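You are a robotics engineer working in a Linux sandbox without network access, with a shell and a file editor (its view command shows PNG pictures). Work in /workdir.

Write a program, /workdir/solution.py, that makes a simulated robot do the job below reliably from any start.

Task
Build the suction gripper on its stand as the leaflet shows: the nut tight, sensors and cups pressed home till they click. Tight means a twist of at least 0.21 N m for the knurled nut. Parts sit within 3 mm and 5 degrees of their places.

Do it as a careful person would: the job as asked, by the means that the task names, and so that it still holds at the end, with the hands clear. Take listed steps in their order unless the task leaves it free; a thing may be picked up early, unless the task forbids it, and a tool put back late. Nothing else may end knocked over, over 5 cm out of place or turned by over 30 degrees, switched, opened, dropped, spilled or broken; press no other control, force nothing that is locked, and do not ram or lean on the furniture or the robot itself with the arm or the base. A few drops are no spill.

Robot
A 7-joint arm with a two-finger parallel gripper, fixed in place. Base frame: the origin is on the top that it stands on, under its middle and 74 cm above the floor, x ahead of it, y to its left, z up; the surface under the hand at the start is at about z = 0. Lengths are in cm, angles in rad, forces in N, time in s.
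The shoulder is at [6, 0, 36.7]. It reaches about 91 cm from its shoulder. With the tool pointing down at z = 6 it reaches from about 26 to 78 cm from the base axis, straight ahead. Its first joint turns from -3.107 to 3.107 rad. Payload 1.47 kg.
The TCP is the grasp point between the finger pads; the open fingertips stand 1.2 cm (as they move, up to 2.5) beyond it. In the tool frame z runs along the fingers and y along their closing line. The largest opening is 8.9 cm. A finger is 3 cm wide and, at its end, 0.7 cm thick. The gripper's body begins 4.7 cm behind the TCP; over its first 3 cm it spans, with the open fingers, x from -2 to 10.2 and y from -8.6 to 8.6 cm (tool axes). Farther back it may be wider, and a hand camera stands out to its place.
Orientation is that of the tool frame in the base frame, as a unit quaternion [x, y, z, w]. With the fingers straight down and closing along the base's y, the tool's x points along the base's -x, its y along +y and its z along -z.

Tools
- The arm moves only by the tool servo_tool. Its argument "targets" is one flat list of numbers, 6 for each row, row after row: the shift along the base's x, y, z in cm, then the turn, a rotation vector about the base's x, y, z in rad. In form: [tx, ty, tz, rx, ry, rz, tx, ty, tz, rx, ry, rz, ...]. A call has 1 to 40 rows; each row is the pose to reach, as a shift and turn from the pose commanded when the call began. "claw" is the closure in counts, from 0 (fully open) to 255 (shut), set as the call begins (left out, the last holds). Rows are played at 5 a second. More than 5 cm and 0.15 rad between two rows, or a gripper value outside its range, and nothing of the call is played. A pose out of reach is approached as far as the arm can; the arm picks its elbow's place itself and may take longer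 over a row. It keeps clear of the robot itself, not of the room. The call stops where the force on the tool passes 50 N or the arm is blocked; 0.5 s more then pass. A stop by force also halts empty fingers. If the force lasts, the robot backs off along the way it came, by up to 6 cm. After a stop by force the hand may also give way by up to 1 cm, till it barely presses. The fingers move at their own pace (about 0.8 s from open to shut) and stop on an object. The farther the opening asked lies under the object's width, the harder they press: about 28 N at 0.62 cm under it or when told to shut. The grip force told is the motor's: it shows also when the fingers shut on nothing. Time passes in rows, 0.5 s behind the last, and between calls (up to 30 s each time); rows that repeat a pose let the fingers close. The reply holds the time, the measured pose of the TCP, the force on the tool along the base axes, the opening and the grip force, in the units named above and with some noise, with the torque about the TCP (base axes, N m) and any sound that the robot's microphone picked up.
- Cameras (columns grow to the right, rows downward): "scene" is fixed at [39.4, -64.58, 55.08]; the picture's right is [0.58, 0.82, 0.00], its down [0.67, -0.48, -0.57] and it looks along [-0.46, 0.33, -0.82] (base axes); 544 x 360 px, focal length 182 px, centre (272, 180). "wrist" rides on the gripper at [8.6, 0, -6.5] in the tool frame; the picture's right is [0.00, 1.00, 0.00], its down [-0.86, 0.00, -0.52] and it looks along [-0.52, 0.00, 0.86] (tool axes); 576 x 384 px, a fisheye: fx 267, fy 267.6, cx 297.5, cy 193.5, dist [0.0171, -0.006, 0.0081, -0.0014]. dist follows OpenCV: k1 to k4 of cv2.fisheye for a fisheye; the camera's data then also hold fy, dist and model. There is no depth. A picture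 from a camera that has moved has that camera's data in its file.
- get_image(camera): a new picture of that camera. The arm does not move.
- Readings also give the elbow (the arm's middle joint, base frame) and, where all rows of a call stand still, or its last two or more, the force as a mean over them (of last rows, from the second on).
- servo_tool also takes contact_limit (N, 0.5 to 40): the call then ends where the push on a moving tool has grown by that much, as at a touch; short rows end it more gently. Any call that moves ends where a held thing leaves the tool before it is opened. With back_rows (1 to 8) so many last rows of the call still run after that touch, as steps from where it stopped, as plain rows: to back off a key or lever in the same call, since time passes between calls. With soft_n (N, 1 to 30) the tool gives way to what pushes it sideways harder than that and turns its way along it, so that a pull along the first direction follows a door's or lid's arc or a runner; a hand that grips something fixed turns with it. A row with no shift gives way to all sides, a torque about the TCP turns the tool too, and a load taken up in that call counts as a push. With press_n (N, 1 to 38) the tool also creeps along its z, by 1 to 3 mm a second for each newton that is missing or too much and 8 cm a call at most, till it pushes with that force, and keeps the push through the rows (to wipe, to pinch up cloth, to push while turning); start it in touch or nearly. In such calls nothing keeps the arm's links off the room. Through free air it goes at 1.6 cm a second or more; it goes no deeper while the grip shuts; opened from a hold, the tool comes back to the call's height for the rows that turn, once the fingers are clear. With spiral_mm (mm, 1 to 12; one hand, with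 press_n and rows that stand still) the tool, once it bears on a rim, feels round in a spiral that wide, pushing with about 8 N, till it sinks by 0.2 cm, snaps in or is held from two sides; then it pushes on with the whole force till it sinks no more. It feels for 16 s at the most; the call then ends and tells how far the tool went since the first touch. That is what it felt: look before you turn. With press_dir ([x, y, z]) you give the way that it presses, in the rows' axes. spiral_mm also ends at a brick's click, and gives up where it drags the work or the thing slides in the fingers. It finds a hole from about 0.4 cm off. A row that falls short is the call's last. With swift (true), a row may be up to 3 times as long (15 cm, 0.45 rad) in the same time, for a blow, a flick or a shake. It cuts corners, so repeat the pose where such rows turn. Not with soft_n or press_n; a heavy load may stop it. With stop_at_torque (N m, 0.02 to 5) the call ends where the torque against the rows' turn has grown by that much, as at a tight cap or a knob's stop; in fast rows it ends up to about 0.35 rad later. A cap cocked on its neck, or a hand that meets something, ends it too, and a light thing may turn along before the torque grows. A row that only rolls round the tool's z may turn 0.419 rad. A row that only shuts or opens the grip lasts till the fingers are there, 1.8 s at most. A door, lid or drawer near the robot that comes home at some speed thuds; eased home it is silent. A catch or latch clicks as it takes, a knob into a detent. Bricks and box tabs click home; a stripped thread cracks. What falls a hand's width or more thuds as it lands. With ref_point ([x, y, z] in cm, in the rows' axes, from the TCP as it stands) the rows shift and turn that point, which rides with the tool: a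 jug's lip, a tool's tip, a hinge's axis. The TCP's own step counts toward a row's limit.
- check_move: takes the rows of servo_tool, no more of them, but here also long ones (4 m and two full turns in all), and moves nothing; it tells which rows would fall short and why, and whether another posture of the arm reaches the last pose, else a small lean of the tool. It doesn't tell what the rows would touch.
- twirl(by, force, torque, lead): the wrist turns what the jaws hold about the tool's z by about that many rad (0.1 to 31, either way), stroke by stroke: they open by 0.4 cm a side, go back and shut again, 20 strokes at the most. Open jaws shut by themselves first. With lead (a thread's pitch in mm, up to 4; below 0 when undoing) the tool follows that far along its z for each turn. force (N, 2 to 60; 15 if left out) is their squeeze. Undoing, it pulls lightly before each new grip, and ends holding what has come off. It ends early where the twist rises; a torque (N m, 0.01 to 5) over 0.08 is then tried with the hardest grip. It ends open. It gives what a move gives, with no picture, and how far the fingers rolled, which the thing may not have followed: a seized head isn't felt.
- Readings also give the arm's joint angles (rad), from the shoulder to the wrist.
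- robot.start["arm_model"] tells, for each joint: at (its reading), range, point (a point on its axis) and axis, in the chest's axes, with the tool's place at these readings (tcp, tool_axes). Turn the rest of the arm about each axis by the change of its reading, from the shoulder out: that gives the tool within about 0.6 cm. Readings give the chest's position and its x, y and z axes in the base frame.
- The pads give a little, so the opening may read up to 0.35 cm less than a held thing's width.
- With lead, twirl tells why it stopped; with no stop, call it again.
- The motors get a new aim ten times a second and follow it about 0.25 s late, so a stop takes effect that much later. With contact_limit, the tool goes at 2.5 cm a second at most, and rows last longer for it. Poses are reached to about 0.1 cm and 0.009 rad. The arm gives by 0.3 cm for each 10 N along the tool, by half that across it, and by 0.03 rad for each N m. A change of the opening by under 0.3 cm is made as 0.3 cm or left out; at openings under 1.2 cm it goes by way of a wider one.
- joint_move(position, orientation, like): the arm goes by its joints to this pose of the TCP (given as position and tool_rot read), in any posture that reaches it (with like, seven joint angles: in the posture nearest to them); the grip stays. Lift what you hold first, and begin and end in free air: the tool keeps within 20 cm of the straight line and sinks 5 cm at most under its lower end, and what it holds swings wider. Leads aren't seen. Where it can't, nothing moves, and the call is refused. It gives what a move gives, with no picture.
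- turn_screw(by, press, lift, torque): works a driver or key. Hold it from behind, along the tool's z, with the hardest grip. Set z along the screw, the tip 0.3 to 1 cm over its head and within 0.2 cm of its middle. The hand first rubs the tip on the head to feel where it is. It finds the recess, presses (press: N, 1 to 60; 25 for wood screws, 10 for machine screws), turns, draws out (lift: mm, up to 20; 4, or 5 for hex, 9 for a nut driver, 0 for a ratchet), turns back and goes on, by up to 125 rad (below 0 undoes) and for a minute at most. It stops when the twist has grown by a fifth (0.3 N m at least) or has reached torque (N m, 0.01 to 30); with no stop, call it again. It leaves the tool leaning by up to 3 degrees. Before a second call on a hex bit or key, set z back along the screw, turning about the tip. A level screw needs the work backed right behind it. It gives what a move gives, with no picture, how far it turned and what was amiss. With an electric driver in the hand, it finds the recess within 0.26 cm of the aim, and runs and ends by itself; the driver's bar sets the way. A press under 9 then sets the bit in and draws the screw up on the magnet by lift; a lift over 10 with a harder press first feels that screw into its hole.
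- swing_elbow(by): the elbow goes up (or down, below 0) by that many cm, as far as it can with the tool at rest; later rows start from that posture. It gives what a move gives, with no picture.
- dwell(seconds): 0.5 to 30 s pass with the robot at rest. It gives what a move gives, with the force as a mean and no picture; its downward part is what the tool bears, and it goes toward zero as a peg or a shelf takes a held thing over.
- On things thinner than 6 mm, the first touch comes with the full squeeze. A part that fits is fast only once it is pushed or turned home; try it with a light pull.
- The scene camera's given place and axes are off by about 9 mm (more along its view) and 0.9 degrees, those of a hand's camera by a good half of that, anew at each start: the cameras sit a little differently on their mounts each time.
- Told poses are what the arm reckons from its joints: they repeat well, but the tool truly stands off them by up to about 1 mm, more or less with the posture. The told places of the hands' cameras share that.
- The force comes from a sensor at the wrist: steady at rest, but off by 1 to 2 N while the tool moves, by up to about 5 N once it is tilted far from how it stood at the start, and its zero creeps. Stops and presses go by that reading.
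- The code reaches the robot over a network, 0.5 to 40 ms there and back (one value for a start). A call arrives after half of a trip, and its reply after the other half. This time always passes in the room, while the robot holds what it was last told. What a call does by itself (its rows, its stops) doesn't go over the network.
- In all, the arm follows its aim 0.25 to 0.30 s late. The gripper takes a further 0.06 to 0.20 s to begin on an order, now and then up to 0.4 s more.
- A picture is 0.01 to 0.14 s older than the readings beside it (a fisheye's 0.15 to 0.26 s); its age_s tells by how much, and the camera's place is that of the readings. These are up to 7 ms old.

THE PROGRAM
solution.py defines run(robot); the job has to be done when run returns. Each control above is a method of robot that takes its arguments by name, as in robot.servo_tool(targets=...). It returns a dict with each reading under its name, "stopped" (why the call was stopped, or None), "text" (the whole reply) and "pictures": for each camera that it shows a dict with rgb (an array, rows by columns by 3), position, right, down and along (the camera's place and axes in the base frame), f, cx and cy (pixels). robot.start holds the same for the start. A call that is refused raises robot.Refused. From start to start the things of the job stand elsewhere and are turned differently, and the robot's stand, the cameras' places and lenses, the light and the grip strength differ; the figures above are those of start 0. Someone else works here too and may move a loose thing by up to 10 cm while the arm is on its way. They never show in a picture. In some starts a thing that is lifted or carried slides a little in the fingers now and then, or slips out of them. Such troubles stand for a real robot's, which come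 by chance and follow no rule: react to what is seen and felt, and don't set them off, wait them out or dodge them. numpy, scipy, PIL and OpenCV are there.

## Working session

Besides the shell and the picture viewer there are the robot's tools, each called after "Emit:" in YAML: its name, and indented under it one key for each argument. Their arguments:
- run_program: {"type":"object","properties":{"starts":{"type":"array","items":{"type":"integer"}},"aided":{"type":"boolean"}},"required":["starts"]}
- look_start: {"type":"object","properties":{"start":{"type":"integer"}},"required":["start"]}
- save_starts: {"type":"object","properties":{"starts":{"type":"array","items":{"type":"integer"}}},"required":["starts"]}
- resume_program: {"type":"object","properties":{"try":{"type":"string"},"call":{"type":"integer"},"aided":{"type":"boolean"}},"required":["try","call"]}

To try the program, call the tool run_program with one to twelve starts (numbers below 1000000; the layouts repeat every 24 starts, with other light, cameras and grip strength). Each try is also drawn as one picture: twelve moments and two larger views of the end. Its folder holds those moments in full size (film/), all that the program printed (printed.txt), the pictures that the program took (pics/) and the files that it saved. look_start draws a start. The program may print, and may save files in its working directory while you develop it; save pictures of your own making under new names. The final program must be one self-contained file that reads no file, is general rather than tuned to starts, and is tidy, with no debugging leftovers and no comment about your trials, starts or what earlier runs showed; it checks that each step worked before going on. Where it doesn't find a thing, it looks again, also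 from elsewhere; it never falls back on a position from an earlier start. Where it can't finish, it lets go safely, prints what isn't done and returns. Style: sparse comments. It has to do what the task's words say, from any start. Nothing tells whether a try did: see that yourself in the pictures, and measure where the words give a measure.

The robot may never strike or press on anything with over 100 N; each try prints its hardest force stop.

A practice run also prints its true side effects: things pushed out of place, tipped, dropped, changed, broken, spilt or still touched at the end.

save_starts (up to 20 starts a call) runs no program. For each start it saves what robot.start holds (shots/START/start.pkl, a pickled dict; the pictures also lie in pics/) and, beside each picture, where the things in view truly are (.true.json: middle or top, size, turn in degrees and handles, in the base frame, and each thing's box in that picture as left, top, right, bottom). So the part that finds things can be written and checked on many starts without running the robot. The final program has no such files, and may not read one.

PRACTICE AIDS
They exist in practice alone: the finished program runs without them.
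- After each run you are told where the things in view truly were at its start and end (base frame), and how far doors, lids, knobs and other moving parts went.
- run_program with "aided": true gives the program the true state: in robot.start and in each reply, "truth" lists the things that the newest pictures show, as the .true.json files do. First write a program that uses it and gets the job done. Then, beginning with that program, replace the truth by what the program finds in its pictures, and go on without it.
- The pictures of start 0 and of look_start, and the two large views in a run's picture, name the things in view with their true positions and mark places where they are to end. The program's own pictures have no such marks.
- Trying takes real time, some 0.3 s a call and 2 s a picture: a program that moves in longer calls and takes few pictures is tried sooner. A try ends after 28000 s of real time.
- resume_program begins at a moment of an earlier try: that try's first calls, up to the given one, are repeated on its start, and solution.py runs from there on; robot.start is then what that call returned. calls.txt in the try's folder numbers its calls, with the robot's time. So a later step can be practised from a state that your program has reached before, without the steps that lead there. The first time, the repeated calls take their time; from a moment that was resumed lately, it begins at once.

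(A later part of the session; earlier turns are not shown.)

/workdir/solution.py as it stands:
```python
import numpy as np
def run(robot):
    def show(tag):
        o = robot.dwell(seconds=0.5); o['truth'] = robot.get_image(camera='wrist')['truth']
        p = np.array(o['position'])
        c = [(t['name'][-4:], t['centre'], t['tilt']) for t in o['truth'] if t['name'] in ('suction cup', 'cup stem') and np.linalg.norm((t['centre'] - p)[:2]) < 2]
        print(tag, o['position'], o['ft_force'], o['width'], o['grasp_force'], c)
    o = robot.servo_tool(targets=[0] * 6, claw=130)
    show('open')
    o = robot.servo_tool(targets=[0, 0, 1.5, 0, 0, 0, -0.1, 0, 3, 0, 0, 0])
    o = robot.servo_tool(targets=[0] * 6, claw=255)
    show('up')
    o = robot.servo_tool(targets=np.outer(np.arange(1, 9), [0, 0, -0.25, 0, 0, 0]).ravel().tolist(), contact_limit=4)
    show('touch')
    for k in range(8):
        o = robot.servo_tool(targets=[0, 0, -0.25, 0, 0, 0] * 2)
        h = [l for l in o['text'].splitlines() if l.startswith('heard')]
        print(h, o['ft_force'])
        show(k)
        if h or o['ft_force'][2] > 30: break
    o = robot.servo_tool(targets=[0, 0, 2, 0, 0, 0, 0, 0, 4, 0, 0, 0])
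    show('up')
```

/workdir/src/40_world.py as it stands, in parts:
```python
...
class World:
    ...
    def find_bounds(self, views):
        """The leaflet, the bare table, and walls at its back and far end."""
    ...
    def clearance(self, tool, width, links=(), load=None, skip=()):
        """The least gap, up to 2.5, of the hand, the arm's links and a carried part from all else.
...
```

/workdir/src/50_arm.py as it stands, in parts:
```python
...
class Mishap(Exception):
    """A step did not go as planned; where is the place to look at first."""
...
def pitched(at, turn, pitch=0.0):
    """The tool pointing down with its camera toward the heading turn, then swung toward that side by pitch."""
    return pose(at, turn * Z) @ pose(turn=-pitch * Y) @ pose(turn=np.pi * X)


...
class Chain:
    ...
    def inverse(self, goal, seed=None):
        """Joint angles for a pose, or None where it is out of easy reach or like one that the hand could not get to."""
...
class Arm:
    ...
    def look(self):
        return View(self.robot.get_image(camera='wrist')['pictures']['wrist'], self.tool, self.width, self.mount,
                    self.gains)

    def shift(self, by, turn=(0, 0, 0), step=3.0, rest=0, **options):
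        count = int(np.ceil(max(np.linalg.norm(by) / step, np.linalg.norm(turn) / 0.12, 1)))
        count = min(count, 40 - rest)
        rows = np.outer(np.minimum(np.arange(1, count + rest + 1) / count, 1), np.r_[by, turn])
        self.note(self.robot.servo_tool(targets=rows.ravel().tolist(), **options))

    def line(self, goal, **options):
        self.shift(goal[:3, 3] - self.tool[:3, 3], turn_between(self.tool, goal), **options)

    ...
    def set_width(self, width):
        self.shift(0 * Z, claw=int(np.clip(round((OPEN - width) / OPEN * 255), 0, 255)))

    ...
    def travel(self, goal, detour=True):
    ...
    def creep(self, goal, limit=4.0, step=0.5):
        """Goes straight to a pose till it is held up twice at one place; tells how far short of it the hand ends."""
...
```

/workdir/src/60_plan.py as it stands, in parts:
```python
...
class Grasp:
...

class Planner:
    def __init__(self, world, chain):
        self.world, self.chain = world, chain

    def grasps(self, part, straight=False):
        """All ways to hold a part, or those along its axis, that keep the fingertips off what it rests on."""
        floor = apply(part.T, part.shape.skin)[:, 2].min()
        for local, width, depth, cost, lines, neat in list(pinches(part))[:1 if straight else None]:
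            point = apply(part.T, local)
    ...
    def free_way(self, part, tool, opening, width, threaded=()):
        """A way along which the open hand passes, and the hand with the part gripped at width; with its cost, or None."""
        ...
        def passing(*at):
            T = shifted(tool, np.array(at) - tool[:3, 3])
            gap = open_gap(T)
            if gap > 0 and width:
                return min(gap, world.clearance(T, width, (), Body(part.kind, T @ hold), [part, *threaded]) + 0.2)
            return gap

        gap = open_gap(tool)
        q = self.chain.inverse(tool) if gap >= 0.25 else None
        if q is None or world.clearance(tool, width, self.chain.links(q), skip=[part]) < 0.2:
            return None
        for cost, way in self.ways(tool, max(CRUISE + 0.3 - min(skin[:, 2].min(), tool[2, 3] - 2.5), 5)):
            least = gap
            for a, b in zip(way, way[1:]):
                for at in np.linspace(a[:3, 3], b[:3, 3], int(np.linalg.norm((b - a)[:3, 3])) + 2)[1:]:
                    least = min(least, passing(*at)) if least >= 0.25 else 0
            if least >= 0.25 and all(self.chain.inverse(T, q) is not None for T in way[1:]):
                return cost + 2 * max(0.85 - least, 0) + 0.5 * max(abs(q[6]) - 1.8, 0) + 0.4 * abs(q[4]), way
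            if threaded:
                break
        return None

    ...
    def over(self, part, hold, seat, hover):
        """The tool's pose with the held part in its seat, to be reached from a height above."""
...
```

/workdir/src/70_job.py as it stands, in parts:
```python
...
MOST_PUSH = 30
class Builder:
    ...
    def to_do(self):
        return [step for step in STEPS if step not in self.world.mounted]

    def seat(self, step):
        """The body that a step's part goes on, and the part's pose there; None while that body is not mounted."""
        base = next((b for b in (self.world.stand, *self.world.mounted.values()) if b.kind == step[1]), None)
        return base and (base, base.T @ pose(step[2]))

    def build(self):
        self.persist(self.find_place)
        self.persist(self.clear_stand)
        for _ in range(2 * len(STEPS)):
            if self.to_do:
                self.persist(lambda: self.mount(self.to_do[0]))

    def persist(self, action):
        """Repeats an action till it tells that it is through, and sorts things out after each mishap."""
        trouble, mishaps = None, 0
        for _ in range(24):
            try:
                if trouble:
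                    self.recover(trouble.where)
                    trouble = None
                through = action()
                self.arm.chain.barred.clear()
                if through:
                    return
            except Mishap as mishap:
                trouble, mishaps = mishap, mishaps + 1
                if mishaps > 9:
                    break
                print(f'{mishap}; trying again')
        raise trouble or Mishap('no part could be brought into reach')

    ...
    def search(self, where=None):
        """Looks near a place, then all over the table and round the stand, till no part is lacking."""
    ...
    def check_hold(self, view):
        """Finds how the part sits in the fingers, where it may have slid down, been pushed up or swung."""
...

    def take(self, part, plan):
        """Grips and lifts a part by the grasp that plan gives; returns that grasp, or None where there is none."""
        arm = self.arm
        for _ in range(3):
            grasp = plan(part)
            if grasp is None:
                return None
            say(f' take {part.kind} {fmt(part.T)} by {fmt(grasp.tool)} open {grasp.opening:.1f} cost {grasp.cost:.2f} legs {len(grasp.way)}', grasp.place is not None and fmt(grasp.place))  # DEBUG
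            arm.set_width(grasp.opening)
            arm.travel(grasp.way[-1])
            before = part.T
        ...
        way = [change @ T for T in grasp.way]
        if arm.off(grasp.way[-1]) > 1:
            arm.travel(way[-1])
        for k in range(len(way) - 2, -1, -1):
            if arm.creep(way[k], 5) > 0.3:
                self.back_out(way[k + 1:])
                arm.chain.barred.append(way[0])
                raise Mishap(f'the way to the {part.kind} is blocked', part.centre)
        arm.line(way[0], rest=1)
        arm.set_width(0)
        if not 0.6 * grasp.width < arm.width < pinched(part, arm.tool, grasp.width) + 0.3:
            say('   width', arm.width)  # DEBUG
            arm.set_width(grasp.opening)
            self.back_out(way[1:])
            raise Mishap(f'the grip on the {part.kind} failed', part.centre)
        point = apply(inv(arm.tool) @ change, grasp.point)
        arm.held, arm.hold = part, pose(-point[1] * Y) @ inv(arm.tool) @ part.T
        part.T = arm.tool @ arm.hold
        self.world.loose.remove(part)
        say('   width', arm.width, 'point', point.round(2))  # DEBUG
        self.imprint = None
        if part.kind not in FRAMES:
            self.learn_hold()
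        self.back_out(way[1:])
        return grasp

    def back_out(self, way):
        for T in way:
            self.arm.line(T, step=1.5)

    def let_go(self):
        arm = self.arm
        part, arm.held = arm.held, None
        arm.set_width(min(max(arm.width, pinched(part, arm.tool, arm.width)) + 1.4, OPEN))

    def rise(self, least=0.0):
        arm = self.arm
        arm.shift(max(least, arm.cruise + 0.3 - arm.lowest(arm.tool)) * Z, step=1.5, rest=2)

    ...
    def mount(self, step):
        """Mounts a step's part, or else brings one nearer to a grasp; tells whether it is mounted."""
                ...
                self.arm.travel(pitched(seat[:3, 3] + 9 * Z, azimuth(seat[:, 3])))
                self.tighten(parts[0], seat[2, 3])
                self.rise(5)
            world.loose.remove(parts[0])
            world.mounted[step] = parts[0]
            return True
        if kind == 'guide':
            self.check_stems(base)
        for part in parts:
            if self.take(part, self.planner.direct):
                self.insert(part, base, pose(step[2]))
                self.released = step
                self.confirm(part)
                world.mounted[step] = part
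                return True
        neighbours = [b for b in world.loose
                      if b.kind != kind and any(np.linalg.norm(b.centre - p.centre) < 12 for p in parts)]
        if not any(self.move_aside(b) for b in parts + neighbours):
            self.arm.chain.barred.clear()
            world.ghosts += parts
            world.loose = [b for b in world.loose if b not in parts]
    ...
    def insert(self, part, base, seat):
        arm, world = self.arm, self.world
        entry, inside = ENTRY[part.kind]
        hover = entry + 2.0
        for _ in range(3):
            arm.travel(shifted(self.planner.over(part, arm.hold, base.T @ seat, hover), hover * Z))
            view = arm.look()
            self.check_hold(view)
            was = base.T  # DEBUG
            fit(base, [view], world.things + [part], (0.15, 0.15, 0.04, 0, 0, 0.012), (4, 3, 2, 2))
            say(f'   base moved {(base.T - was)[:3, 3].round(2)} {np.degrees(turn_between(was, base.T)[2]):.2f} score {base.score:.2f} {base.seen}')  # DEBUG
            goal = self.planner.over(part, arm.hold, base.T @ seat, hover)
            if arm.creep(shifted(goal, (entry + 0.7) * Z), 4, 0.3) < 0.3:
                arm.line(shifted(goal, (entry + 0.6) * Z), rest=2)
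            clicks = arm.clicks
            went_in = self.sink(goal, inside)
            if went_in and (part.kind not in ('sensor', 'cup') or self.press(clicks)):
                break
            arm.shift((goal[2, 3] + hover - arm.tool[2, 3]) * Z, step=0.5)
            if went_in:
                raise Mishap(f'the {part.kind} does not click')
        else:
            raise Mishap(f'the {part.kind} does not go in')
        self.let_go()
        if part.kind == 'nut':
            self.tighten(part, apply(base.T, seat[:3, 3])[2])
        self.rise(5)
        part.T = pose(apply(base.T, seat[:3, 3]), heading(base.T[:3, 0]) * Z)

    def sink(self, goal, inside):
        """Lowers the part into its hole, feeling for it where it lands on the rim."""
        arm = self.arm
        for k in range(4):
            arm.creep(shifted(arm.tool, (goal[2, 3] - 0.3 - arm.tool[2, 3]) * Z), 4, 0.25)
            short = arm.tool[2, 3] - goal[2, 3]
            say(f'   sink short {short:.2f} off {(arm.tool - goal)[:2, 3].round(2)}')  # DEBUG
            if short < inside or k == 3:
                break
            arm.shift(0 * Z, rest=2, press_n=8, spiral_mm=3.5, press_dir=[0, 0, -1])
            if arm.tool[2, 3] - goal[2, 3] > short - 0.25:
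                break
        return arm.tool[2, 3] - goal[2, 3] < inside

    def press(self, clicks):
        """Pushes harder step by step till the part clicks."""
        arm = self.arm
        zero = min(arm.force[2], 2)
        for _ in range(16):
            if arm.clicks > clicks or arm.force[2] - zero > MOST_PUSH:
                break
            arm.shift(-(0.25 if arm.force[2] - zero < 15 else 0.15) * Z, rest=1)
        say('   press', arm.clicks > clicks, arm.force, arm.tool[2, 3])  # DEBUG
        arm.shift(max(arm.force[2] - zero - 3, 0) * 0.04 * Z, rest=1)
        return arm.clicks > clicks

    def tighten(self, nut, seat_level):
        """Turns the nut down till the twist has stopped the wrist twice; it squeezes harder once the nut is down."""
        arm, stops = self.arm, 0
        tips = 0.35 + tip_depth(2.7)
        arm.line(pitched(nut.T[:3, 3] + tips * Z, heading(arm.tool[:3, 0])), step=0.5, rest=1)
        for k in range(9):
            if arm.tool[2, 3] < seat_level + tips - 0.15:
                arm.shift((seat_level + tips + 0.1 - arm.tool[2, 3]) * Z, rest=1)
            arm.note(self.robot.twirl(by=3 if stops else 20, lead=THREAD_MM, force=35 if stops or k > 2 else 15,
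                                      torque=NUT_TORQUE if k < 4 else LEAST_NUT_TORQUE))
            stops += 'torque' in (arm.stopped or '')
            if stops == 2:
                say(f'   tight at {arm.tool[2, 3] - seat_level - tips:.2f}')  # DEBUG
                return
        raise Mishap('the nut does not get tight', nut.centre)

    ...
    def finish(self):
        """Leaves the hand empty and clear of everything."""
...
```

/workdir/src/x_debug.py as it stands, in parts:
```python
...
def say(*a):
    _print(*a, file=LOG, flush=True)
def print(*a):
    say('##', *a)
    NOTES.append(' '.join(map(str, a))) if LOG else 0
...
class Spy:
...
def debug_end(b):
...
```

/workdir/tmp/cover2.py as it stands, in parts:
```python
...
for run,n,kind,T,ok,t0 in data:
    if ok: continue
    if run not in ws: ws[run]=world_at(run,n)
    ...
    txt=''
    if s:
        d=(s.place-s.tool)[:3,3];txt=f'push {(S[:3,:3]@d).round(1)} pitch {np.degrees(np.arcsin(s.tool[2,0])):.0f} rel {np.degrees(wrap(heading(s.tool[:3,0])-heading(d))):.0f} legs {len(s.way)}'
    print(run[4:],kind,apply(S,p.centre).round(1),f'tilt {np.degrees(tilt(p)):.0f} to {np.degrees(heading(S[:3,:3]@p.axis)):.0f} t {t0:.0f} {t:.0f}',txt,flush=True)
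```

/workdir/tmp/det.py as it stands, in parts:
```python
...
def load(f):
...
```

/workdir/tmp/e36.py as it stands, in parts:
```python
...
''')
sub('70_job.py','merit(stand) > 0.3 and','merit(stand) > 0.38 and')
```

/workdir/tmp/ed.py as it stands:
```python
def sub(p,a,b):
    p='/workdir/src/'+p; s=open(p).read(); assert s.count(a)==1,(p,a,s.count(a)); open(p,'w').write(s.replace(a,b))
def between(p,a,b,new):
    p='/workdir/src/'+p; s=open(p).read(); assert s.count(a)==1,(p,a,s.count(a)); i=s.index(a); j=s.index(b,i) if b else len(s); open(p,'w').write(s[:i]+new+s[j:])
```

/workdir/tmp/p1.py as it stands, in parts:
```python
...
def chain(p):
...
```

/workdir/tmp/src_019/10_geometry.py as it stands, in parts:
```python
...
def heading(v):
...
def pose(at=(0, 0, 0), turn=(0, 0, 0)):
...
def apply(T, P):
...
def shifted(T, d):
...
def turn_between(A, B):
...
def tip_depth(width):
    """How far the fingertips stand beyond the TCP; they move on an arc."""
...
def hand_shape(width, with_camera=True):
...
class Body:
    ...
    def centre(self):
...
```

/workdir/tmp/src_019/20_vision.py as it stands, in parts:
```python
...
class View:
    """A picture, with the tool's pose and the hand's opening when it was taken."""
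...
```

```bash
cd /workdir/tmp && cat > slips.py <<'E'
import glob,re,numpy as np
vec=lambda s:np.array([float(x) for x in re.search(r'\[(.*?)\]',s).group(1).replace(',',' ').split()])
tot=0
for f in sorted(glob.glob('/workdir/runs/*/log.txt')):
    L=open(f).read().split('\n');S=None;known=[]
    if any('The gripper is built' in l or 'Not mounted' in l for l in L): tot+=1
    for i,l in enumerate(L):
        if l.startswith('world@') and S is None:
            S=vec(l);yaw=np.radians(float(l.split('yaw')[1].split()[0]));R=np.array([[np.cos(yaw),np.sin(yaw),0],[-np.sin(yaw),np.cos(yaw),0],[0,0,1]])
        if l.startswith(' take'): tk=l;ti=i
        if l.startswith('## the') and 'slipped' in l:
            kind=l.split()[2];p=vec(L[i-1]) if '|' in L[i-1] else None
            row=re.search(r'row (\d+)',L[i-1])
            j=next((k for k in range(i,len(L)) if L[k].startswith('world@')),None);c=[]
            if j:
                for m in L[j+1:j+16]:
                    if m.startswith('    '+kind): c.append((vec(m),m.split('tilt')[1].split()[0]))
            c=min(c,key=lambda x:np.linalg.norm((x[0]-p)[:2])) if c and p is not None else None
            print(f.split('/')[-2],kind,'from',(R@(vec(tk)-S))[:2].round(0),'hand',p is not None and (R@(p-S)).round(0),'lies',c and ((R@(c[0]-S)).round(1),c[1]))
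print(tot)
E
python slips.py
```

```text
017_start4 guide from [  2. -33.] hand [  2. -33.  10.] lies (array([  2.2, -33. ,   0. ]), '0')
017_start4 nut from [18. -6.] hand [18. -6. 19.] lies None
018_start4 cup from [ 2. -6.] hand [  4. -18.  10.] lies (array([ -1.1, -21.4,   0.8]), '77')
018_start4 guide from [ 13. -34.] hand [ 13. -34.  10.] lies (array([ 13.3, -34. ,   0. ]), '0')
018_start4 guide from [ 13. -34.] hand [ 1. -1. 19.] lies None
018_start4 stem from [ 3. 12.] hand [ 2. 11. 10.] lies (array([ 6.2, 14.4,  0.9]), '95')
018_start4 stem from [ 11. -18.] hand [ 12. -25.  15.] lies (array([ 12.2, -27.1,   0. ]), '0')
018_start4 sensor from [  8. -18.] hand [-2. -2. 17.] lies (array([22.5, 12.6,  0. ]), '0')
019_start15 guide from [ 38. -27.] hand [ 33. -22.  31.] lies (array([ 23. , -23.8,   1. ]), '180')
019_start15 guide from [ 38. -27.] hand [ 32. -22.  23.] lies (array([ 37.5, -27.2,   0. ]), '0')
019_start15 nut from [35. -5.] hand [36. -5. 19.] lies (array([ 34.6, -17.8,  -0. ]), '0')
019_start16 cup from [ 5. 10.] hand [ 13. -27.   4.] lies (array([  7.5, -25.4,   2.2]), '180')
019_start16 nut from [ 3. -8.] hand [ 11. -16.  10.] lies (array([ 11.1, -11.9,   1.3]), '90')
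019_start17 carrier from [-19.   2.] hand [-16.  -0.   5.] lies (array([-17.1,   0.8,   0. ]), '0')
019_start17 guide from [-27. -13.] hand [-20. -13.  19.] lies (array([-23.8, -13. ,   0. ]), '0')
022_start12 cup from [ 12. -23.] hand [ 12. -23.  10.] lies (array([ 10.6, -25. ,   0.8]), '77')
022_start9 guide from [ 28. -25.] hand [ 28. -25.   9.] lies (array([ 28., -25.,   0.]), '0')
022_start9 cup from [  8. -14.] hand [-2. -6. 16.] lies (array([10.2, -7.5,  2.2]), '180')
023_start27 sensor from [-11.   4.] hand [ 16. -17.  17.] lies (array([ 15.4, -15.6,   0. ]), '0')
023_start27 sensor from [ 15. -16.] hand [ 5.  0. 17.] lies (array([ 8.1, -3.2,  0. ]), '0')
023_start29 carrier from [ -9. -16.] hand [ -9. -16.  10.] lies (array([ -9.5, -16.4,   0. ]), '0')
023_start29 nut from [ 0. -0.] hand [ 0.  0. 13.] lies (array([ 0. , -0. ,  9.4]), '0')
023_start29 nut from [ 0. -0.] hand [-0. -0. 13.] lies (array([ 0. , -0. ,  9.4]), '0')
023_start29 nut from [ 0. -0.] hand [-0. -0. 13.] lies (array([ 0. , -0. ,  9.4]), '1')
023_start29 nut from [ 0. -0.] hand [-0. -0. 17.] lies (array([ 0. , -0. ,  9.4]), '1')
023_start29 nut from [ 0. -0.] hand [ 0. -0. 16.] lies (array([ 0. , -0. ,  9.4]), '1')
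023_start29 nut from [ 0. -0.] hand [-0. -0. 13.] lies (array([ 0. , -0. ,  9.4]), '0')
023_start29 nut from [ 0. -0.] hand [ 0. -0. 16.] lies (array([ 0. , -0. ,  9.3]), '1')
023_start29 nut from [ 0. -0.] hand [ 0.  0. 14.] lies (array([-0. , -0. ,  9.4]), '1')
023_start31 cup from [-17. -32.] hand [  0. -16.  14.] lies (array([  2.6, -18.4,   2.2]), '180')
023_start33 stem from [ 18. -24.] hand [ 7. -6. 15.] lies (array([10.6, -9.5,  1. ]), '97')
023_start33 cup from [ 18. -15.] hand [ 18. -15.  10.] lies (array([  9.8, -15.5,   2.2]), '180')
024_start29 guide from [-23.   3.] hand [-15.   4.  19.] lies (array([-17.7,   4.6,   0. ]), '0')
024_start29 guide from [-18.   5.] hand [-18.   4.  10.] lies (array([-17.5,   4.6,   0. ]), '0')
024_start29 cup from [ 15. -15.] hand [-1. -5. 17.] lies (array([ -1.3, -11. ,   0.8]), '77')
024_start29 cup from [6. 8.] hand [12.  7.  8.] lies (array([14.9,  6.5,  2.4]), '77')
024_start29 cup from [15.  6.] hand [  7. -20.  10.] lies (array([ -9. , -29. ,   0.8]), '77')
024_start33 sensor from [26. 15.] hand [-3.  3. 17.] lies (array([2.2, 6.5, 0.4]), '55')
024_start37 guide from [-36.   8.] hand [-36.  12.  10.] lies (array([-36. ,  12.5,   0. ]), '0')
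024_start38 cup from [-5.  1.] hand [38. -3. 15.] lies (array([ 35.7, -12.4,   0. ]), '0')
024_start38 stem from [25. 12.] hand [25. 12. 13.] lies (array([25. , 12.4,  0. ]), '0')
024_start38 sensor from [35. -6.] hand [ 9.  5. 21.] lies (array([14.7,  5.1,  1.8]), '0')
024_start39 guide from [-35.   6.] hand [-15.   7.  19.] lies (array([-15.2,   8. ,   0. ]), '0')
024_start39 sensor from [ 29. -15.] hand [21. -7. 14.] lies (array([ 26.4, -11.9,   0.1]), '0')
024_start39 cup from [-51.   3.] hand [-14.   7.  16.] lies (array([-9. , 10.8,  0.8]), '77')
024_start39 cup from [-9. 11.] hand [ 29. -19.  19.] lies (array([ 24.3, -34.2,   0.8]), '77')
024_start40 carrier from [-18.   3.] hand [-16.   7.   6.] lies (array([-16.3,   6.7,  -0. ]), '0')
024_start40 stem from [37. 13.] hand [37.  2. 13.] lies (array([38.1,  8.4,  1. ]), '97')
58
```

```bash
cd /workdir/tmp && cat > e3.py <<'E'
from ed import *
between('60_plan.py','    def pushes(self, part):','    def over(self, part, hold, seat, hover):','''    def pushes(self, part):
        """The level directions that are open to a part, each with the room that it gains centimetre by centimetre."""
        others = [b for b in self.world.things + self.world.walls if b is not part]
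        skin = apply(part.T, part.shape.skin) + 0.25 * Z

        def room(shift):
            return np.mean([min(b.gap((part.centre + shift + z * Z)[None], 10) for b in others) for z in (0, 3, 6)])

        for k in range(16):
            along, gains = (self.world.stand.T @ pose(turn=k * np.pi / 8 * Z))[:3, 0], []
            while len(gains) < 6 and min(b.gap(skin + (len(gains) + 1) * along) for b in others) > -0.2:
                gains.append(room((len(gains) + 1) * along) - room(0))
            if gains and max(gains) > 0.2:
                yield along, gains

    def stroke(self, part):
        """A push of the shut fingers that brings a part nearer to the open; it ends at the pose given as place."""
        hand, skin, pushes = hand_shape(0.0), apply(part.T, part.shape.skin), list(self.pushes(part))
        level, spare = min(part.centre[2], skin[:, 2].min() + 0.9), max(part.shape.centre[2] - 0.8, 0)
        random, best = np.random.default_rng(len(self.chain.barred)), None

        def clear(tool):
            return self.world.clearance(tool, 0, skip=[part]) >= 0.25

        for k in range(30000 * bool(pushes)):
            if best and k > 5000:
                break
            (along, gains), (side, lean, turn, higher, end) = pushes[k % len(pushes)], random.random(5)
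            tool = pose(turn=1.1 * lean * np.array([np.cos(7 * side), np.sin(7 * side), 0])) @ pitched(0 * Z, 7 * turn)
            tips = apply(tool, hand.skin[hand.skin[:, 2] > 2])
            aim = part.centre + (2 * end - 1) * spare * part.axis - tips[tips[:, 2] < tips[:, 2].min() + 0.5].mean(0)
            tool = shifted(tool, (*aim[:2], level - 0.4 + 0.9 * higher - tips[:, 2].min()))
            if not clear(tool):
                continue
            while Body('hand', tool, hand).gap(skin) < 0.3:
                tool = shifted(tool, -0.25 * along)
            length = sum(1 for _ in itertools.takewhile(clear, (shifted(tool, s * along) for s in range(len(gains) + 1))))
            if length > 1:
                length = np.argmax(gains[:length - 1]) + 1
                cost = lean + 2 * max(tool[:3, 2] @ -along, 0) + higher - 2 * np.sqrt(max(gains[length - 1], 0))
                place = shifted(tool, (length + 0.2) * along)
                if gains[length - 1] > 0.2 and (not best or cost < best.cost) and self.chain.inverse(place) is not None:
                    found = self.free_way(part, tool, 0, 0)
                    best = Grasp(tool, 0, part.centre, cost, way=found[1], place=place) if found else best
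        return best

''')
E
python e3.py; sed -i 's/pitch {np.degrees(np.arcsin(s.tool\[2,0\])):.0f}/pitch {np.degrees(np.arcsin(s.tool[2,0])):.0f} roll {np.degrees(np.arcsin(s.tool[2,1])):.0f} cost {s.cost:.1f}/' cover2.py
export OMP_NUM_THREADS=1 OPENBLAS_NUM_THREADS=1
(timeout 570 python cover2.py cv1.pkl > cv1.txt 2>&1 &) ; timeout 570 python cover2.py cv2.pkl; sleep 2; cat cv1.txt
```

```text
start25 stem [-9.   1.7  1.3] tilt 109 to -80 t 25 7 push [-5.7  2.4  0. ] pitch 6 roll 28 cost -3.4 rel -66 legs 4
start25 nut [-4.5  6.4  1.3] tilt 90 to 140 t 4 2 push [-5.7  2.4  0. ] pitch 25 roll -28 cost -2.8 rel 19 legs 2
start25 nut [-5.4  3.5  2.3] tilt 90 to -114 t 4 3 push [1.2 3.  0. ] pitch -6 roll -58 cost -0.2 rel -163 legs 4
start25 nut [-3.7 -4.7  2.3] tilt 90 to 93 t 4 3 push [ 3.2 -0.   0. ] pitch 0 roll -48 cost -0.9 rel 1 legs 4
start25 nut [ 7.  -0.3  1.8] tilt 90 to -26 t 4 4 push [ 0.  -6.2  0. ] pitch -7 roll 46 cost 0.4 rel -29 legs 4
start25 sensor [ 4.2 -2.5  1.8] tilt 95 to 31 t 5 11 
start25 sensor [-5.1 -4.1  1.8] tilt 95 to 124 t 6 2 push [-6.2  0.   0. ] pitch -5 roll -53 cost -2.5 rel 158 legs 2
start25 sensor [1.2 3.4 1.8] tilt 95 to -171 t 4 12 
start25 sensor [-0.7  4.2  1.8] tilt 95 to -144 t 4 12 
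start25 cup [-4.5  6.7  1. ] tilt 77 to 114 t 2 2 push [-6.2  0.   0. ] pitch -3 roll -33 cost -2.3 rel -13 legs 2
start38 stem [9.5 0.3 0.7] tilt 97 to -87 t 8 9 push [-0.  -6.2  0. ] pitch -8 roll 11 cost -1.6 rel 61 legs 2
start38 stem [-7.3 -8.7  0.7] tilt 97 to -125 t 19 5 push [ 1.2 -3.   0. ] pitch -3 roll 12 cost -2.8 rel 170 legs 2
start38 stem [-5.8 -7.4  0.7] tilt 97 to -37 t 7 3 push [ 4.4 -4.4  0. ] pitch -18 roll 43 cost -3.2 rel 159 legs 2
start38 stem [-6.4 -5.6  0.7] tilt 97 to 106 t 7 3 push [-0.  -6.2  0. ] pitch 18 roll 48 cost -3.3 rel 157 legs 4
start38 stem [-4.6  3.6  1.8] tilt 97 to 59 t 2 2 push [1.2 3.  0. ] pitch -5 roll 60 cost -0.7 rel 45 legs 4
start38 stem [ 2.7 -6.2  0.7] tilt 97 to -154 t 3 3 push [ 1.2 -3.   0. ] pitch -13 roll -23 cost -1.2 rel 98 legs 2
start38 stem [5.8 0.7 1.8] tilt 97 to -60 t 3 3 push [-2.4  5.7  0. ] pitch 3 roll 53 cost -0.7 rel 156 legs 4
start38 stem [-2.3 -8.   0.7] tilt 97 to -172 t 3 4 push [-0.8 -2.   0. ] pitch -22 roll -17 cost -1.4 rel 145 legs 2
start38 stem [-2.4 -3.1  1.8] tilt 97 to 1 t 3 12 
start38 nut [-6.6  0.7  2. ] tilt 90 to -141 t 4 3 push [-2.4  5.7  0. ] pitch -5 roll 62 cost -0.7 rel -19 legs 4
start38 nut [5.  1.6 2.5] tilt 90 to 137 t 3 9 push [-1.6  1.6  0. ] pitch 5 roll 60 cost 0.5 rel 141 legs 4
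start38 nut [-2.3 -9.1  1.3] tilt 90 to 148 t 5 3 push [ 2.  -0.8  0. ] pitch -15 roll 46 cost -0.6 rel 129 legs 2
start38 nut [ 1.5 -4.2  2.5] tilt 90 to 118 t 3 14 
start38 nut [5.3 2.6 2.5] tilt 90 to 39 t 3 4 push [-1.6  3.9  0. ] pitch 10 roll -56 cost -0.8 rel -32 legs 4
start38 sensor [-1.5 -4.   2. ] tilt 95 to -147 t 4 12 
start38 sensor [ 5.1 -7.   0.8] tilt 95 to 6 t 7 3 push [-1.6 -3.9  0. ] pitch 32 roll -34 cost -2.7 rel -149 legs 4
start38 sensor [-1.6 -7.5  0.8] tilt 95 to 61 t 5 3 push [2.2 0.  0. ] pitch -11 roll 51 cost -0.2 rel 106 legs 2
start38 sensor [ 7.7 -5.   0.8] tilt 95 to 99 t 25 5 push [-0.  -6.2  0. ] pitch -8 roll 45 cost -3.2 rel 38 legs 4
start38 cup [2.3 8.  1.1] tilt 180 to 165 t 7 3 push [1.6 1.6 0. ] pitch 14 roll 14 cost -0.0 rel -62 legs 4
start38 cup [-4.   6.7  1. ] tilt 77 to -64 t 2 2 push [2.  0.8 0. ] pitch 31 roll 43 cost -0.3 rel 24 legs 4
start38 cup [-3.9  4.2  2.2] tilt 77 to 75 t 2 9 
start33 stem [-6.8  5.4  0.7] tilt 97 to -119 t 4 3 push [-0.   6.2  0. ] pitch -12 roll 36 cost -3.4 rel 19 legs 4
start33 stem [-2.5  6.2  0.7] tilt 97 to 162 t 2 3 push [-4.4  4.4  0. ] pitch 25 roll -32 cost -2.0 rel 7 legs 4
start33 stem [-3.  -4.8  1.6] tilt 97 to -120 t 2 4 push [ 2.4 -5.7  0. ] pitch 14 roll -33 cost -1.7 rel 99 legs 4
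start33 stem [-7.4 -4.3  0.7] tilt 97 to -109 t 3 3 push [-6.2 -0.   0. ] pitch -23 roll -43 cost -3.4 rel 175 legs 4
start33 nut [-7.8 -2.2  0.8] tilt 180 to 106 t 4 3 push [-0.  -6.2  0. ] pitch -33 roll -23 cost -2.1 rel -79 legs 4
start33 nut [2.7 4.  2.3] tilt 90 to 146 t 3 12 
start33 nut [3.3 2.1 2.3] tilt 90 to 24 t 3 12 
start33 sensor [-4.4 -1.3  1.8] tilt 95 to 152 t 4 9 
start33 sensor [2.3 4.2 1.8] tilt 95 to -55 t 4 14 
start33 sensor [-1.1 -3.6  1.8] tilt 95 to 156 t 4 13 
start33 cup [ 4.5 -2.6  2. ] tilt 77 to -145 t 3 11 
start42 stem [ 3.6 -1.   1.7] tilt 97 to -140 t 3 13 
start42 stem [-4.2 -2.6  1.7] tilt 97 to 169 t 3 2 push [-0.  -6.2  0. ] pitch 11 roll 60 cost -1.5 rel 167 legs 4
start42 nut [-4.3 -1.8  2.3] tilt 90 to -83 t 3 11 
start42 sensor [2.  5.2 1.2] tilt 69 to -148 t 7 12 
start42 sensor [-4.6 -5.1  1.4] tilt 115 to -180 t 9 3 push [-0.  -6.2  0. ] pitch -12 roll -58 cost -2.9 rel -13 legs 4
start42 sensor [2.8 5.1 2. ] tilt 0 to 0 t 5 11 
start42 cup [-3.7  6.6  1. ] tilt 77 to -75 t 2 2 push [-4.8  2.   0. ] pitch 17 roll -27 cost -2.0 rel 27 legs 2
start42 cup [-0.1 -4.2  2.1] tilt 77 to -159 t 2 11 
start42 cup [4.6 6.3 1. ] tilt 77 to 10 t 3 3 push [3.2 0.  0. ] pitch -29 roll -25 cost 0.1 rel -178 legs 4
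```

```bash
cd /workdir/tmp && cat > e4.py <<'E'
from ed import *
between('60_plan.py','    def stroke(self, part):','    def over(self, part, hold, seat, hover):','''    def stroke(self, part):
        """A stroke of the shut fingers toward the open, behind a part or else on top of it; place is where it ends."""
        hand, skin, pushes = hand_shape(0.0), apply(part.T, part.shape.skin), list(self.pushes(part))
        level, spare = min(part.centre[2], skin[:, 2].min() + 0.9), max(part.shape.centre[2] - 0.6, 0)
        random, best = np.random.default_rng(len(self.chain.barred)), None

        def clear(tool):
            return self.world.clearance(tool, 0, skip=[part]) >= 0.25

        for k in range(30000 * bool(pushes)):
            if best and k > 5000:
                break
            (along, gains), (side, lean, turn, higher, end) = pushes[k % len(pushes)], random.random(5)
            behind = random.random() < 0.6
            tool = pose(turn=1.1 * lean * np.array([np.cos(7 * side), np.sin(7 * side), 0])) @ pitched(0 * Z, 7 * turn)
            tips = apply(tool, hand.skin[hand.skin[:, 2] > 2])
            aim = part.centre + (2 * end - 1) * spare * part.axis - tips[tips[:, 2] < tips[:, 2].min() + 0.5].mean(0)
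            tool = shifted(tool, (*aim[:2], level - 0.4 + 0.9 * higher - tips[:, 2].min()))
            while Body('hand', tool, hand).gap(skin) < 0.3:
                tool = shifted(tool, -0.25 * along if behind else 0.15 * Z)
            path = (shifted(tool, s * along - 0.3 * Z * (not behind)) for s in range(len(gains) + 1))
            path = list(itertools.takewhile(clear, path))[1:]
            if path and max(gains[:len(path)]) > 0.2:
                gain, place = max(zip(gains, path), key=lambda pair: pair[0])
                cost = lean + (2 * max(tool[:3, 2] @ -along, 0) + higher if behind else 3) - 2 * np.sqrt(gain)
                if (not best or cost < best.cost) and self.chain.inverse(place) is not None:
                    found = self.free_way(part, tool, 0, 0)
                    best = Grasp(tool, 0, part.centre, cost, way=found[1], place=place) if found else best
        return best

''')
E
python e4.py; sed -i 's/^data=pickle.load(open(sys.argv\[1\],.rb.));ws={}/&;only=len(sys.argv)>2/; s/^    if ok: continue/    if ok or (only and abs(apply(inv((ws.get(run) or ws.setdefault(run,world_at(run,n)))[0].stand.T),Body(kind,T).centre)[0])>4.6): continue/' cover2.py
export OMP_NUM_THREADS=1 OPENBLAS_NUM_THREADS=1
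(timeout 570 python cover2.py cv1.pkl 1 > cv1.txt 2>&1 &) ; timeout 570 python cover2.py cv2.pkl 1; sleep 20; cat cv1.txt
```

```text
start25 nut [-4.5  6.4  1.3] tilt 90 to 140 t 4 7 push [2.8 1.1 0. ] pitch -21 roll -34 cost -1.4 rel 176 legs 4
start25 nut [-3.7 -4.7  2.3] tilt 90 to 93 t 4 7 push [-6.  0.  0.] pitch 19 roll 56 cost -1.6 rel -5 legs 2
start25 sensor [ 4.2 -2.5  1.8] tilt 95 to 31 t 5 37 
start25 sensor [1.2 3.4 1.8] tilt 95 to -171 t 4 36 
start25 sensor [-0.7  4.2  1.8] tilt 95 to -144 t 4 6 push [-0.   3.  -0.3] pitch -13 roll 29 cost 0.7 rel -84 legs 2
start25 cup [-4.5  6.7  1. ] tilt 77 to 114 t 2 8 push [4.6 1.9 0. ] pitch 2 roll -54 cost -2.3 rel -136 legs 2
start38 stem [-4.6  3.6  1.8] tilt 97 to 59 t 2 7 push [1.1 2.8 0. ] pitch -5 roll 52 cost -1.1 rel 30 legs 4
start38 stem [ 2.7 -6.2  0.7] tilt 97 to -154 t 3 9 push [-0.9 -0.4  0. ] pitch -2 roll -37 cost -0.8 rel -141 legs 4
start38 stem [-2.3 -8.   0.7] tilt 97 to -172 t 3 9 push [-0. -1.  0.] pitch 21 roll 27 cost -1.0 rel -39 legs 2
start38 stem [-2.4 -3.1  1.8] tilt 97 to 1 t 3 8 push [ 0.7 -0.7  0. ] pitch 3 roll 57 cost 0.5 rel 156 legs 4
start38 nut [-2.3 -9.1  1.3] tilt 90 to 148 t 5 8 push [ 2.8 -1.1  0. ] pitch 14 roll 19 cost -1.5 rel 95 legs 2
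start38 nut [ 1.5 -4.2  2.5] tilt 90 to 118 t 3 18 push [-0.4 -0.9 -0.3] pitch -13 roll 2 cost 1.4 rel -52 legs 4
start38 sensor [-1.5 -4.   2. ] tilt 95 to -147 t 4 34 
start38 sensor [-1.6 -7.5  0.8] tilt 95 to 61 t 5 7 push [ 0.7 -0.7  0. ] pitch 10 roll 50 cost -0.2 rel 143 legs 4
start38 cup [2.3 8.  1.1] tilt 180 to 165 t 7 8 push [-1.8  0.8  0. ] pitch 25 roll 14 cost -0.4 rel -167 legs 2
start38 cup [-4.   6.7  1. ] tilt 77 to -64 t 2 7 push [1. 0. 0.] pitch 34 roll 33 cost -0.2 rel 50 legs 4
start38 cup [-3.9  4.2  2.2] tilt 77 to 75 t 2 29 push [ 0.7 -0.7  0. ] pitch 4 roll -62 cost 0.2 rel -25 legs 4
start33 stem [-2.5  6.2  0.7] tilt 97 to 162 t 2 9 push [-4.2  4.2  0. ] pitch -34 roll 15 cost -2.2 rel -137 legs 4
start33 stem [-3.  -4.8  1.6] tilt 97 to -120 t 2 9 push [-0. -6.  0.] pitch 9 roll 32 cost -1.9 rel -88 legs 2
start33 nut [2.7 4.  2.3] tilt 90 to 146 t 3 31 push [-0.7  0.7 -0.3] pitch -2 roll 45 cost 2.5 rel -90 legs 4
start33 nut [3.3 2.1 2.3] tilt 90 to 24 t 3 38 
start33 sensor [-4.4 -1.3  1.8] tilt 95 to 152 t 4 36 
start33 sensor [2.3 4.2 1.8] tilt 95 to -55 t 4 6 push [ 2.3  5.5 -0.3] pitch 5 roll 20 cost -0.2 rel -87 legs 2
start33 sensor [-1.1 -3.6  1.8] tilt 95 to 156 t 4 35 
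start33 cup [ 4.5 -2.6  2. ] tilt 77 to -145 t 3 40 
start42 stem [ 3.6 -1.   1.7] tilt 97 to -140 t 3 44 
start42 stem [-4.2 -2.6  1.7] tilt 97 to 169 t 3 7 push [ 1.4 -1.4  0. ] pitch -29 roll 41 cost -0.3 rel 141 legs 4
```

```bash
cd /workdir/tmp && cat > e5.py <<'E'
from ed import *
# planner
sub('60_plan.py','''            least = gap
            for a, b in zip(way, way[1:]):
                for at in np.linspace(a[:3, 3], b[:3, 3], int(np.linalg.norm((b - a)[:3, 3])) + 2)[1:]:
                    least = min(least, passing(*at)) if least >= 0.25 else 0
''','''            least = gap
            for at in stations(way):
                least = min(least, passing(*at)) if least >= 0.25 else 0
''')
sub('60_plan.py','class Planner:','''def stations(way):
    """Points along a way, a centimetre apart at the most."""
    return [at for a, b in zip(way, way[1:])
            for at in np.linspace(a[:3, 3], b[:3, 3], int(np.linalg.norm((b - a)[:3, 3])) + 2)[1:]]


class Planner:''')
sub('60_plan.py','''            path = (shifted(tool, s * along - 0.3 * Z * (not behind)) for s in range(len(gains) + 1))
            path = list(itertools.takewhile(clear, path))[1:]
            if path and max(gains[:len(path)]) > 0.2:
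                gain, place = max(zip(gains, path), key=lambda pair: pair[0])
                cost = lean + (2 * max(tool[:3, 2] @ -along, 0) + higher if behind else 3) - 2 * np.sqrt(gain)
                if (not best or cost < best.cost) and self.chain.inverse(place) is not None:
                    found = self.free_way(part, tool, 0, 0)
                    best = Grasp(tool, 0, part.centre, cost, way=found[1], place=place) if found else best
        return best
''','''            path = (shifted(tool, s * along - 0.3 * Z * (not behind)) for s in range(7 if behind else 4))
            ends = list(zip(gains, list(itertools.takewhile(clear, path))[1:]))
            gain, place = max(ends, key=lambda pair: pair[0], default=(0, None))
            cost = lean + (2 * max(tool[:3, 2] @ -along, 0) + higher if behind else 3) - 2 * np.sqrt(abs(gain))
            if gain > 0.2 and (not best or cost < best.cost) and self.chain.inverse(place) is not None:
                found = self.free_way(part, tool, 0, 0)
                if found and all(clear(shifted(place, at - tool[:3, 3])) for at in stations(found[1])):
                    best = Grasp(tool, 0, part.centre, cost, way=found[1], place=place)
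        return best
''')
# builder
sub('70_job.py','''    def take(self, part, plan):
        """Grips and lifts a part by the grasp that plan gives; returns that grasp, or None where there is none."""
''','''    def approach(self, part, plan):
        """Brings the fingers to a part by the grasp that plan gives; returns that grasp, or None where there is none."""
''')
sub('70_job.py','''        arm.line(way[0], rest=1)
        arm.set_width(0)
''','''        arm.line(way[0], rest=1)
        return replace(grasp, way=way, point=apply(change, grasp.point))

    def take(self, part, plan):
        """Grips and lifts a part; returns the grasp, or None where plan has none."""
        arm, grasp = self.arm, self.approach(part, plan)
        if grasp is None:
            return None
        arm.set_width(0)
''')
sub('70_job.py','''            self.back_out(way[1:])
            raise Mishap(f'the grip''','''            self.back_out(grasp.way[1:])
            raise Mishap(f'the grip''')
sub('70_job.py',"apply(inv(arm.tool) @ change, grasp.point)","apply(inv(arm.tool), grasp.point)")
sub('70_job.py','''        self.back_out(way[1:])
        return grasp
''','''        self.back_out(grasp.way[1:])
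        return grasp

    def rake_out(self, part):
        """Pushes or drags a part that can't be gripped toward the open, if the fingers can get at it."""
        arm, stroke = self.arm, self.approach(part, self.planner.stroke)
        if stroke is None:
            return
        by = (stroke.place - stroke.tool)[:3, 3]
        say('   stroke', by.round(2))  # DEBUG
        if by[2] < -0.1:
            arm.creep(shifted(arm.tool, -0.8 * Z), 2, 0.2)
            arm.shift(by * (1, 1, 0), step=0.15, press_n=3, press_dir=[0, 0, -1], soft_n=8)
        else:
            arm.creep(shifted(arm.tool, by), 5)
        self.back_out([shifted(T, (arm.tool - stroke.way[0])[:3, 3] * (1, 1, 0)) for T in stroke.way])
        arm.chain.barred.append(stroke.way[0])
        self.world.loose.remove(part)
        raise Mishap(f'the {part.kind} had to be raked out', part.centre)
''')
sub('70_job.py','''            self.arm.chain.barred.clear()
            world.ghosts += parts
''','''            for part in parts:
                self.rake_out(part)
            self.arm.chain.barred.clear()
            world.ghosts += parts
''')
between('70_job.py','''        hover = entry + 2.0
''','''    def sink(self''','''        hover, clicks = entry + 2.0, arm.clicks
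        for _ in range(3):
            arm.travel(shifted(self.planner.over(part, arm.hold, base.T @ seat, hover), hover * Z))
            view = arm.look()
            self.check_hold(view)
            was = base.T  # DEBUG
            fit(base, [view], world.things + [part], (0.15, 0.15, 0.04, 0, 0, 0.012), (4, 3, 2, 2))
            say(f'   base moved {(base.T - was)[:3, 3].round(2)} {np.degrees(turn_between(was, base.T)[2]):.2f} score {base.score:.2f} {base.seen}')  # DEBUG
            goal, clicks = self.planner.over(part, arm.hold, base.T @ seat, hover), arm.clicks
            if arm.creep(shifted(goal, (entry + 0.7) * Z), 4, 0.3) < 0.3:
                arm.line(shifted(goal, (entry + 0.6) * Z), rest=2)
            if self.sink(goal, inside):
                break
            arm.shift((goal[2, 3] + hover - arm.tool[2, 3]) * Z, step=0.5)
        else:
            raise Mishap(f'the {part.kind} does not go in')
        self.let_go()
        if part.kind == 'nut':
            self.tighten(part, apply(base.T, seat[:3, 3])[2])
        part.T = pose(apply(base.T, seat[:3, 3]), heading(base.T[:3, 0]) * Z)
        if part.kind in ('sensor', 'cup') and arm.clicks == clicks:
            self.press(part)
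        self.rise(5)

''')
sub('70_job.py',"hover, clicks = entry + 2.0, arm.clicks","hover = entry + 2.0")
between('70_job.py','    def press(self, clicks):','    def tighten(self','''    def press(self, part):
        """Pushes on the part's top with the shut fingers, harder step by step, till it clicks."""
        arm, clicks = self.arm, self.arm.clicks
        top = pitched(part.T[:3, 3] + (part.shape.hi[2] + tip_depth(0)) * Z, heading(arm.tool[:3, 0]))
        arm.shift((top[2, 3] + 1.2 - arm.tool[2, 3]) * Z, step=1.5)
        arm.set_width(0)
        arm.line(shifted(top, Z), rest=2)
        zero = arm.force[2]
        if arm.creep(shifted(top, -0.8 * Z), 3, 0.25) < 0.3:
            raise Mishap(f'the {part.kind} is not in its seat', part.centre)
        say(f'   touch {(arm.tool - top)[:3, 3].round(2)} zero {zero}')  # DEBUG
        for _ in range(12):
            if arm.clicks > clicks or arm.force[2] - zero > MOST_PUSH:
                break
            arm.shift(-0.25 * Z, rest=1)
        say('   press', arm.clicks > clicks, arm.force, (arm.tool - top)[:3, 3].round(2))  # DEBUG
        if arm.clicks == clicks:
            raise Mishap(f'the {part.kind} does not click', part.centre)

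''')
E
python e5.py; cd ..; cat > tmp/resume.sh <<'E'
#!/bin/bash
# resume.sh run n [python statements to run instead of build; b = builder]
cd /workdir; ./build.sh dev
cat >> solution.py <<F

def run(robot):
    D = '/workdir/runs/$1/'
    p, sv = pickle.load(open(D + 'v$2.pkl', 'rb')), pickle.load(open(D + 'survey0.pkl', 'rb'))
    o = robot.dwell(seconds=0.5)
    robot = Spy(robot)
    robot.start = {**sv[2], **{k: v for k, v in o.items() if k != 'pictures'}}
    b = Builder(robot)
    w, st, B = b.world, p[6], lambda x: x and Body(*x)
    b.arm.mount, b.arm.gains = p[3], p[4]
    w.stand = B(st['stand']); w.find_bounds([View(d, t, 8.9, p[3], p[4]) for d, t in sv[0]])
    w.holder, w.leaflet = B(st['holder']), B(st['leaflet'])
    w.loose, w.mounted = [B(x) for x in st['loose']], {k: B(x) for k, x in st['mounted'].items()}
    if st['held']:
        b.arm.held = B(st['held']); b.arm.hold = inv(p[1]) @ b.arm.held.T
    def go(n=30):
        for _ in range(n):
            if b.to_do: b.persist(lambda: b.mount(b.to_do[0]))
    try:
$(echo "${3:-go()}" | sed 's/^/        /')
    except Mishap as m:
        print('Giving up', m)
    b.finish(); print([s[0] for s in b.to_do]); debug_end(b)
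F
E
chmod +x tmp/resume.sh; W=200 B=14 tmp/lg.sh 024_start33 "no sensor can" 2 | grep -v "^ *|"; ls runs/024_start33/v3*.pkl | tr '\n' ' '
```

```text
world@299 stand [33.09 26.5 -0.01] yaw 0.0 tilt 0 mount [ 0.21 -0.01 -0.92] extent [-58. 60. -41. 37.] leaflet 0.89 lacking []
 take sensor [62.55 13.36 0. ] yaw 0.0 tilt 0 by [62.55 13.36 4.6 ] yaw 13.3 tilt 180 open 2.9 cost 0.00 legs 2 False
 seen@303 [62.45 13.45 -0. ] yaw 0.0 tilt 0 score 0.80 85 err [ 0. 0. -0.] T0
 width 1.39 point [-0.01 0.02 1.59]
 learn@307 [ 0.1 -0.03 0. ] 0.30 32 err [ 0.1 0.1 -0. ] T1
 hold@312 w 1.39 firm [-0.01 0. 0.02] [ 0. -0.2 -0. ] 0.84 32 slid [-0.01 0. 0.02] [ 0. -0.2 -0. ] 0.84 32 err [ 0.1 0.1 -0.1] T1 
 base moved [ 0.03 -0.01 -0.02] -0.01 score 0.92 138
 sink short 0.18 off [0.02 0.04]
 press True [-3.6 -7.4 21.3] 13.02
 confirm sensor [-0.07 0.02 -0. ] score 0.89 67
 mounted@324 [27.45 26.49 8.38] yaw 1.0 tilt 0 score 0.89 67 err [ 0. -0. -0.1] T0
## no sensor can be gripped; trying again
 posture [-0.35 0.01 0.36 -0. -0.06 -0.01 0.04] [ 0.99 0.15 0. 2.14 0.25 1.14 -2.57]
runs/024_start33/v303.pkl runs/024_start33/v307.pkl runs/024_start33/v312.pkl runs/024_start33/v32.pkl runs/024_start33/v324.pkl runs/024_start33/v329.pkl runs/024_start33/v332.pkl runs/024_start33/v335.pkl runs/024_start33/v338.pkl runs/024_start33/v341.pkl runs/024_start33/v345.pkl runs/024_start33/v348.pkl runs/024_start33/v35.pkl runs/024_start33/v351.pkl runs/024_start33/v354.pkl runs/024_start33/v357.pkl runs/024_start33/v360.pkl runs/024_start33/v363.pkl runs/024_start33/v366.pkl runs/024_start33/v370.pkl runs/024_start33/v373.pkl runs/024_start33/v377.pkl runs/024_start33/v380.pkl runs/024_start33/v385.pkl runs/024_start33/v388.pkl runs/024_start33/v39.pkl runs/024_start33/v391.pkl runs/024_start33/v396.pkl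 runs/024_start33/v399.pkl 
```

```bash
cd /workdir && tmp/resume.sh 024_start33 303 && python -m py_compile solution.py && echo ok
```

```text
ok
```

Emit:
resume_program:
  try: "024_start33"
  call: 303
  aided: true

```text
start 33: the program ran to its end; ended at 1294 s after 392 calls; force stops 0; side effects: none; picture: runs/030_start33/film.png
truly, at the start (base frame, cm): carrier frame middle [13.3, 30.3, 1.2], turned 3.0 degrees; guide frame middle [-7.3, 28.5, 0.5], turned 31.0 degrees; cup stem middle [33.5, 34.9, 3.2], turned -99.0 degrees; cup stem middle [26.7, 37.6, 3.2], turned 49.0 degrees; cup stem middle [37.2, 20.4, 3.2], turned 57.0 degrees; cup stem middle [41.7, 32.0, 3.2], turned 140.0 degrees; suction cup middle [50.6, 11.7, 1.1], turned 148.0 degrees; suction cup middle [43.0, 25.8, 1.1], turned -141.0 degrees; suction cup middle [41.4, 12.4, 1.1], turned -76.0 degrees; suction cup middle [70.8, 33.4, 1.1], turned -78.0 degrees; board sensor middle [62.4, 13.4, 2.0], turned 152.0 degrees; board sensor middle [58.7, 41.7, 2.0], turned -99.0 degrees; knurled nut middle [63.5, 29.8, 2.4], turned -13.0 degrees; leaflet middle [34.2, 52.5, 13.3], turned 1.0 degrees; parts holder middle [56.0, 25.5, 0.8], turned 0.0 degrees
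truly, at the end (base frame, cm): carrier frame middle [33.0, 26.5, 7.4], turned 1.0 degrees; guide frame middle [32.9, 26.6, 9.1], turned -179.0 degrees; cup stem middle [27.6, 22.2, 9.4], turned -146.0 degrees; cup stem middle [38.6, 22.4, 9.4], turned 27.0 degrees; suction cup middle [27.4, 30.7, 12.9], turned 133.0 degrees; suction cup middle [38.6, 22.4, 12.9], turned -167.0 degrees; suction cup middle [27.6, 22.2, 12.9], turned -94.0 degrees; suction cup middle [38.4, 30.8, 12.9], turned -104.0 degrees; board sensor middle [27.4, 26.5, 10.4], turned 146.0 degrees; board sensor middle [38.4, 26.6, 10.4], turned 34.0 degrees; knurled nut middle [33.0, 26.5, 10.1], turned -65.0 degrees; leaflet middle [34.2, 52.5, 13.3], turned 1.0 degrees; parts holder middle [56.0, 25.5, 0.8], turned 0.0 degrees
the sensor had to be raked out; trying again | the sensor had to be raked out; trying again | the sensor had to be raked out; trying again | the sensor had to be raked out; trying again | [] [391 calls, 65 pictures, 970 s, cpu 106]
```

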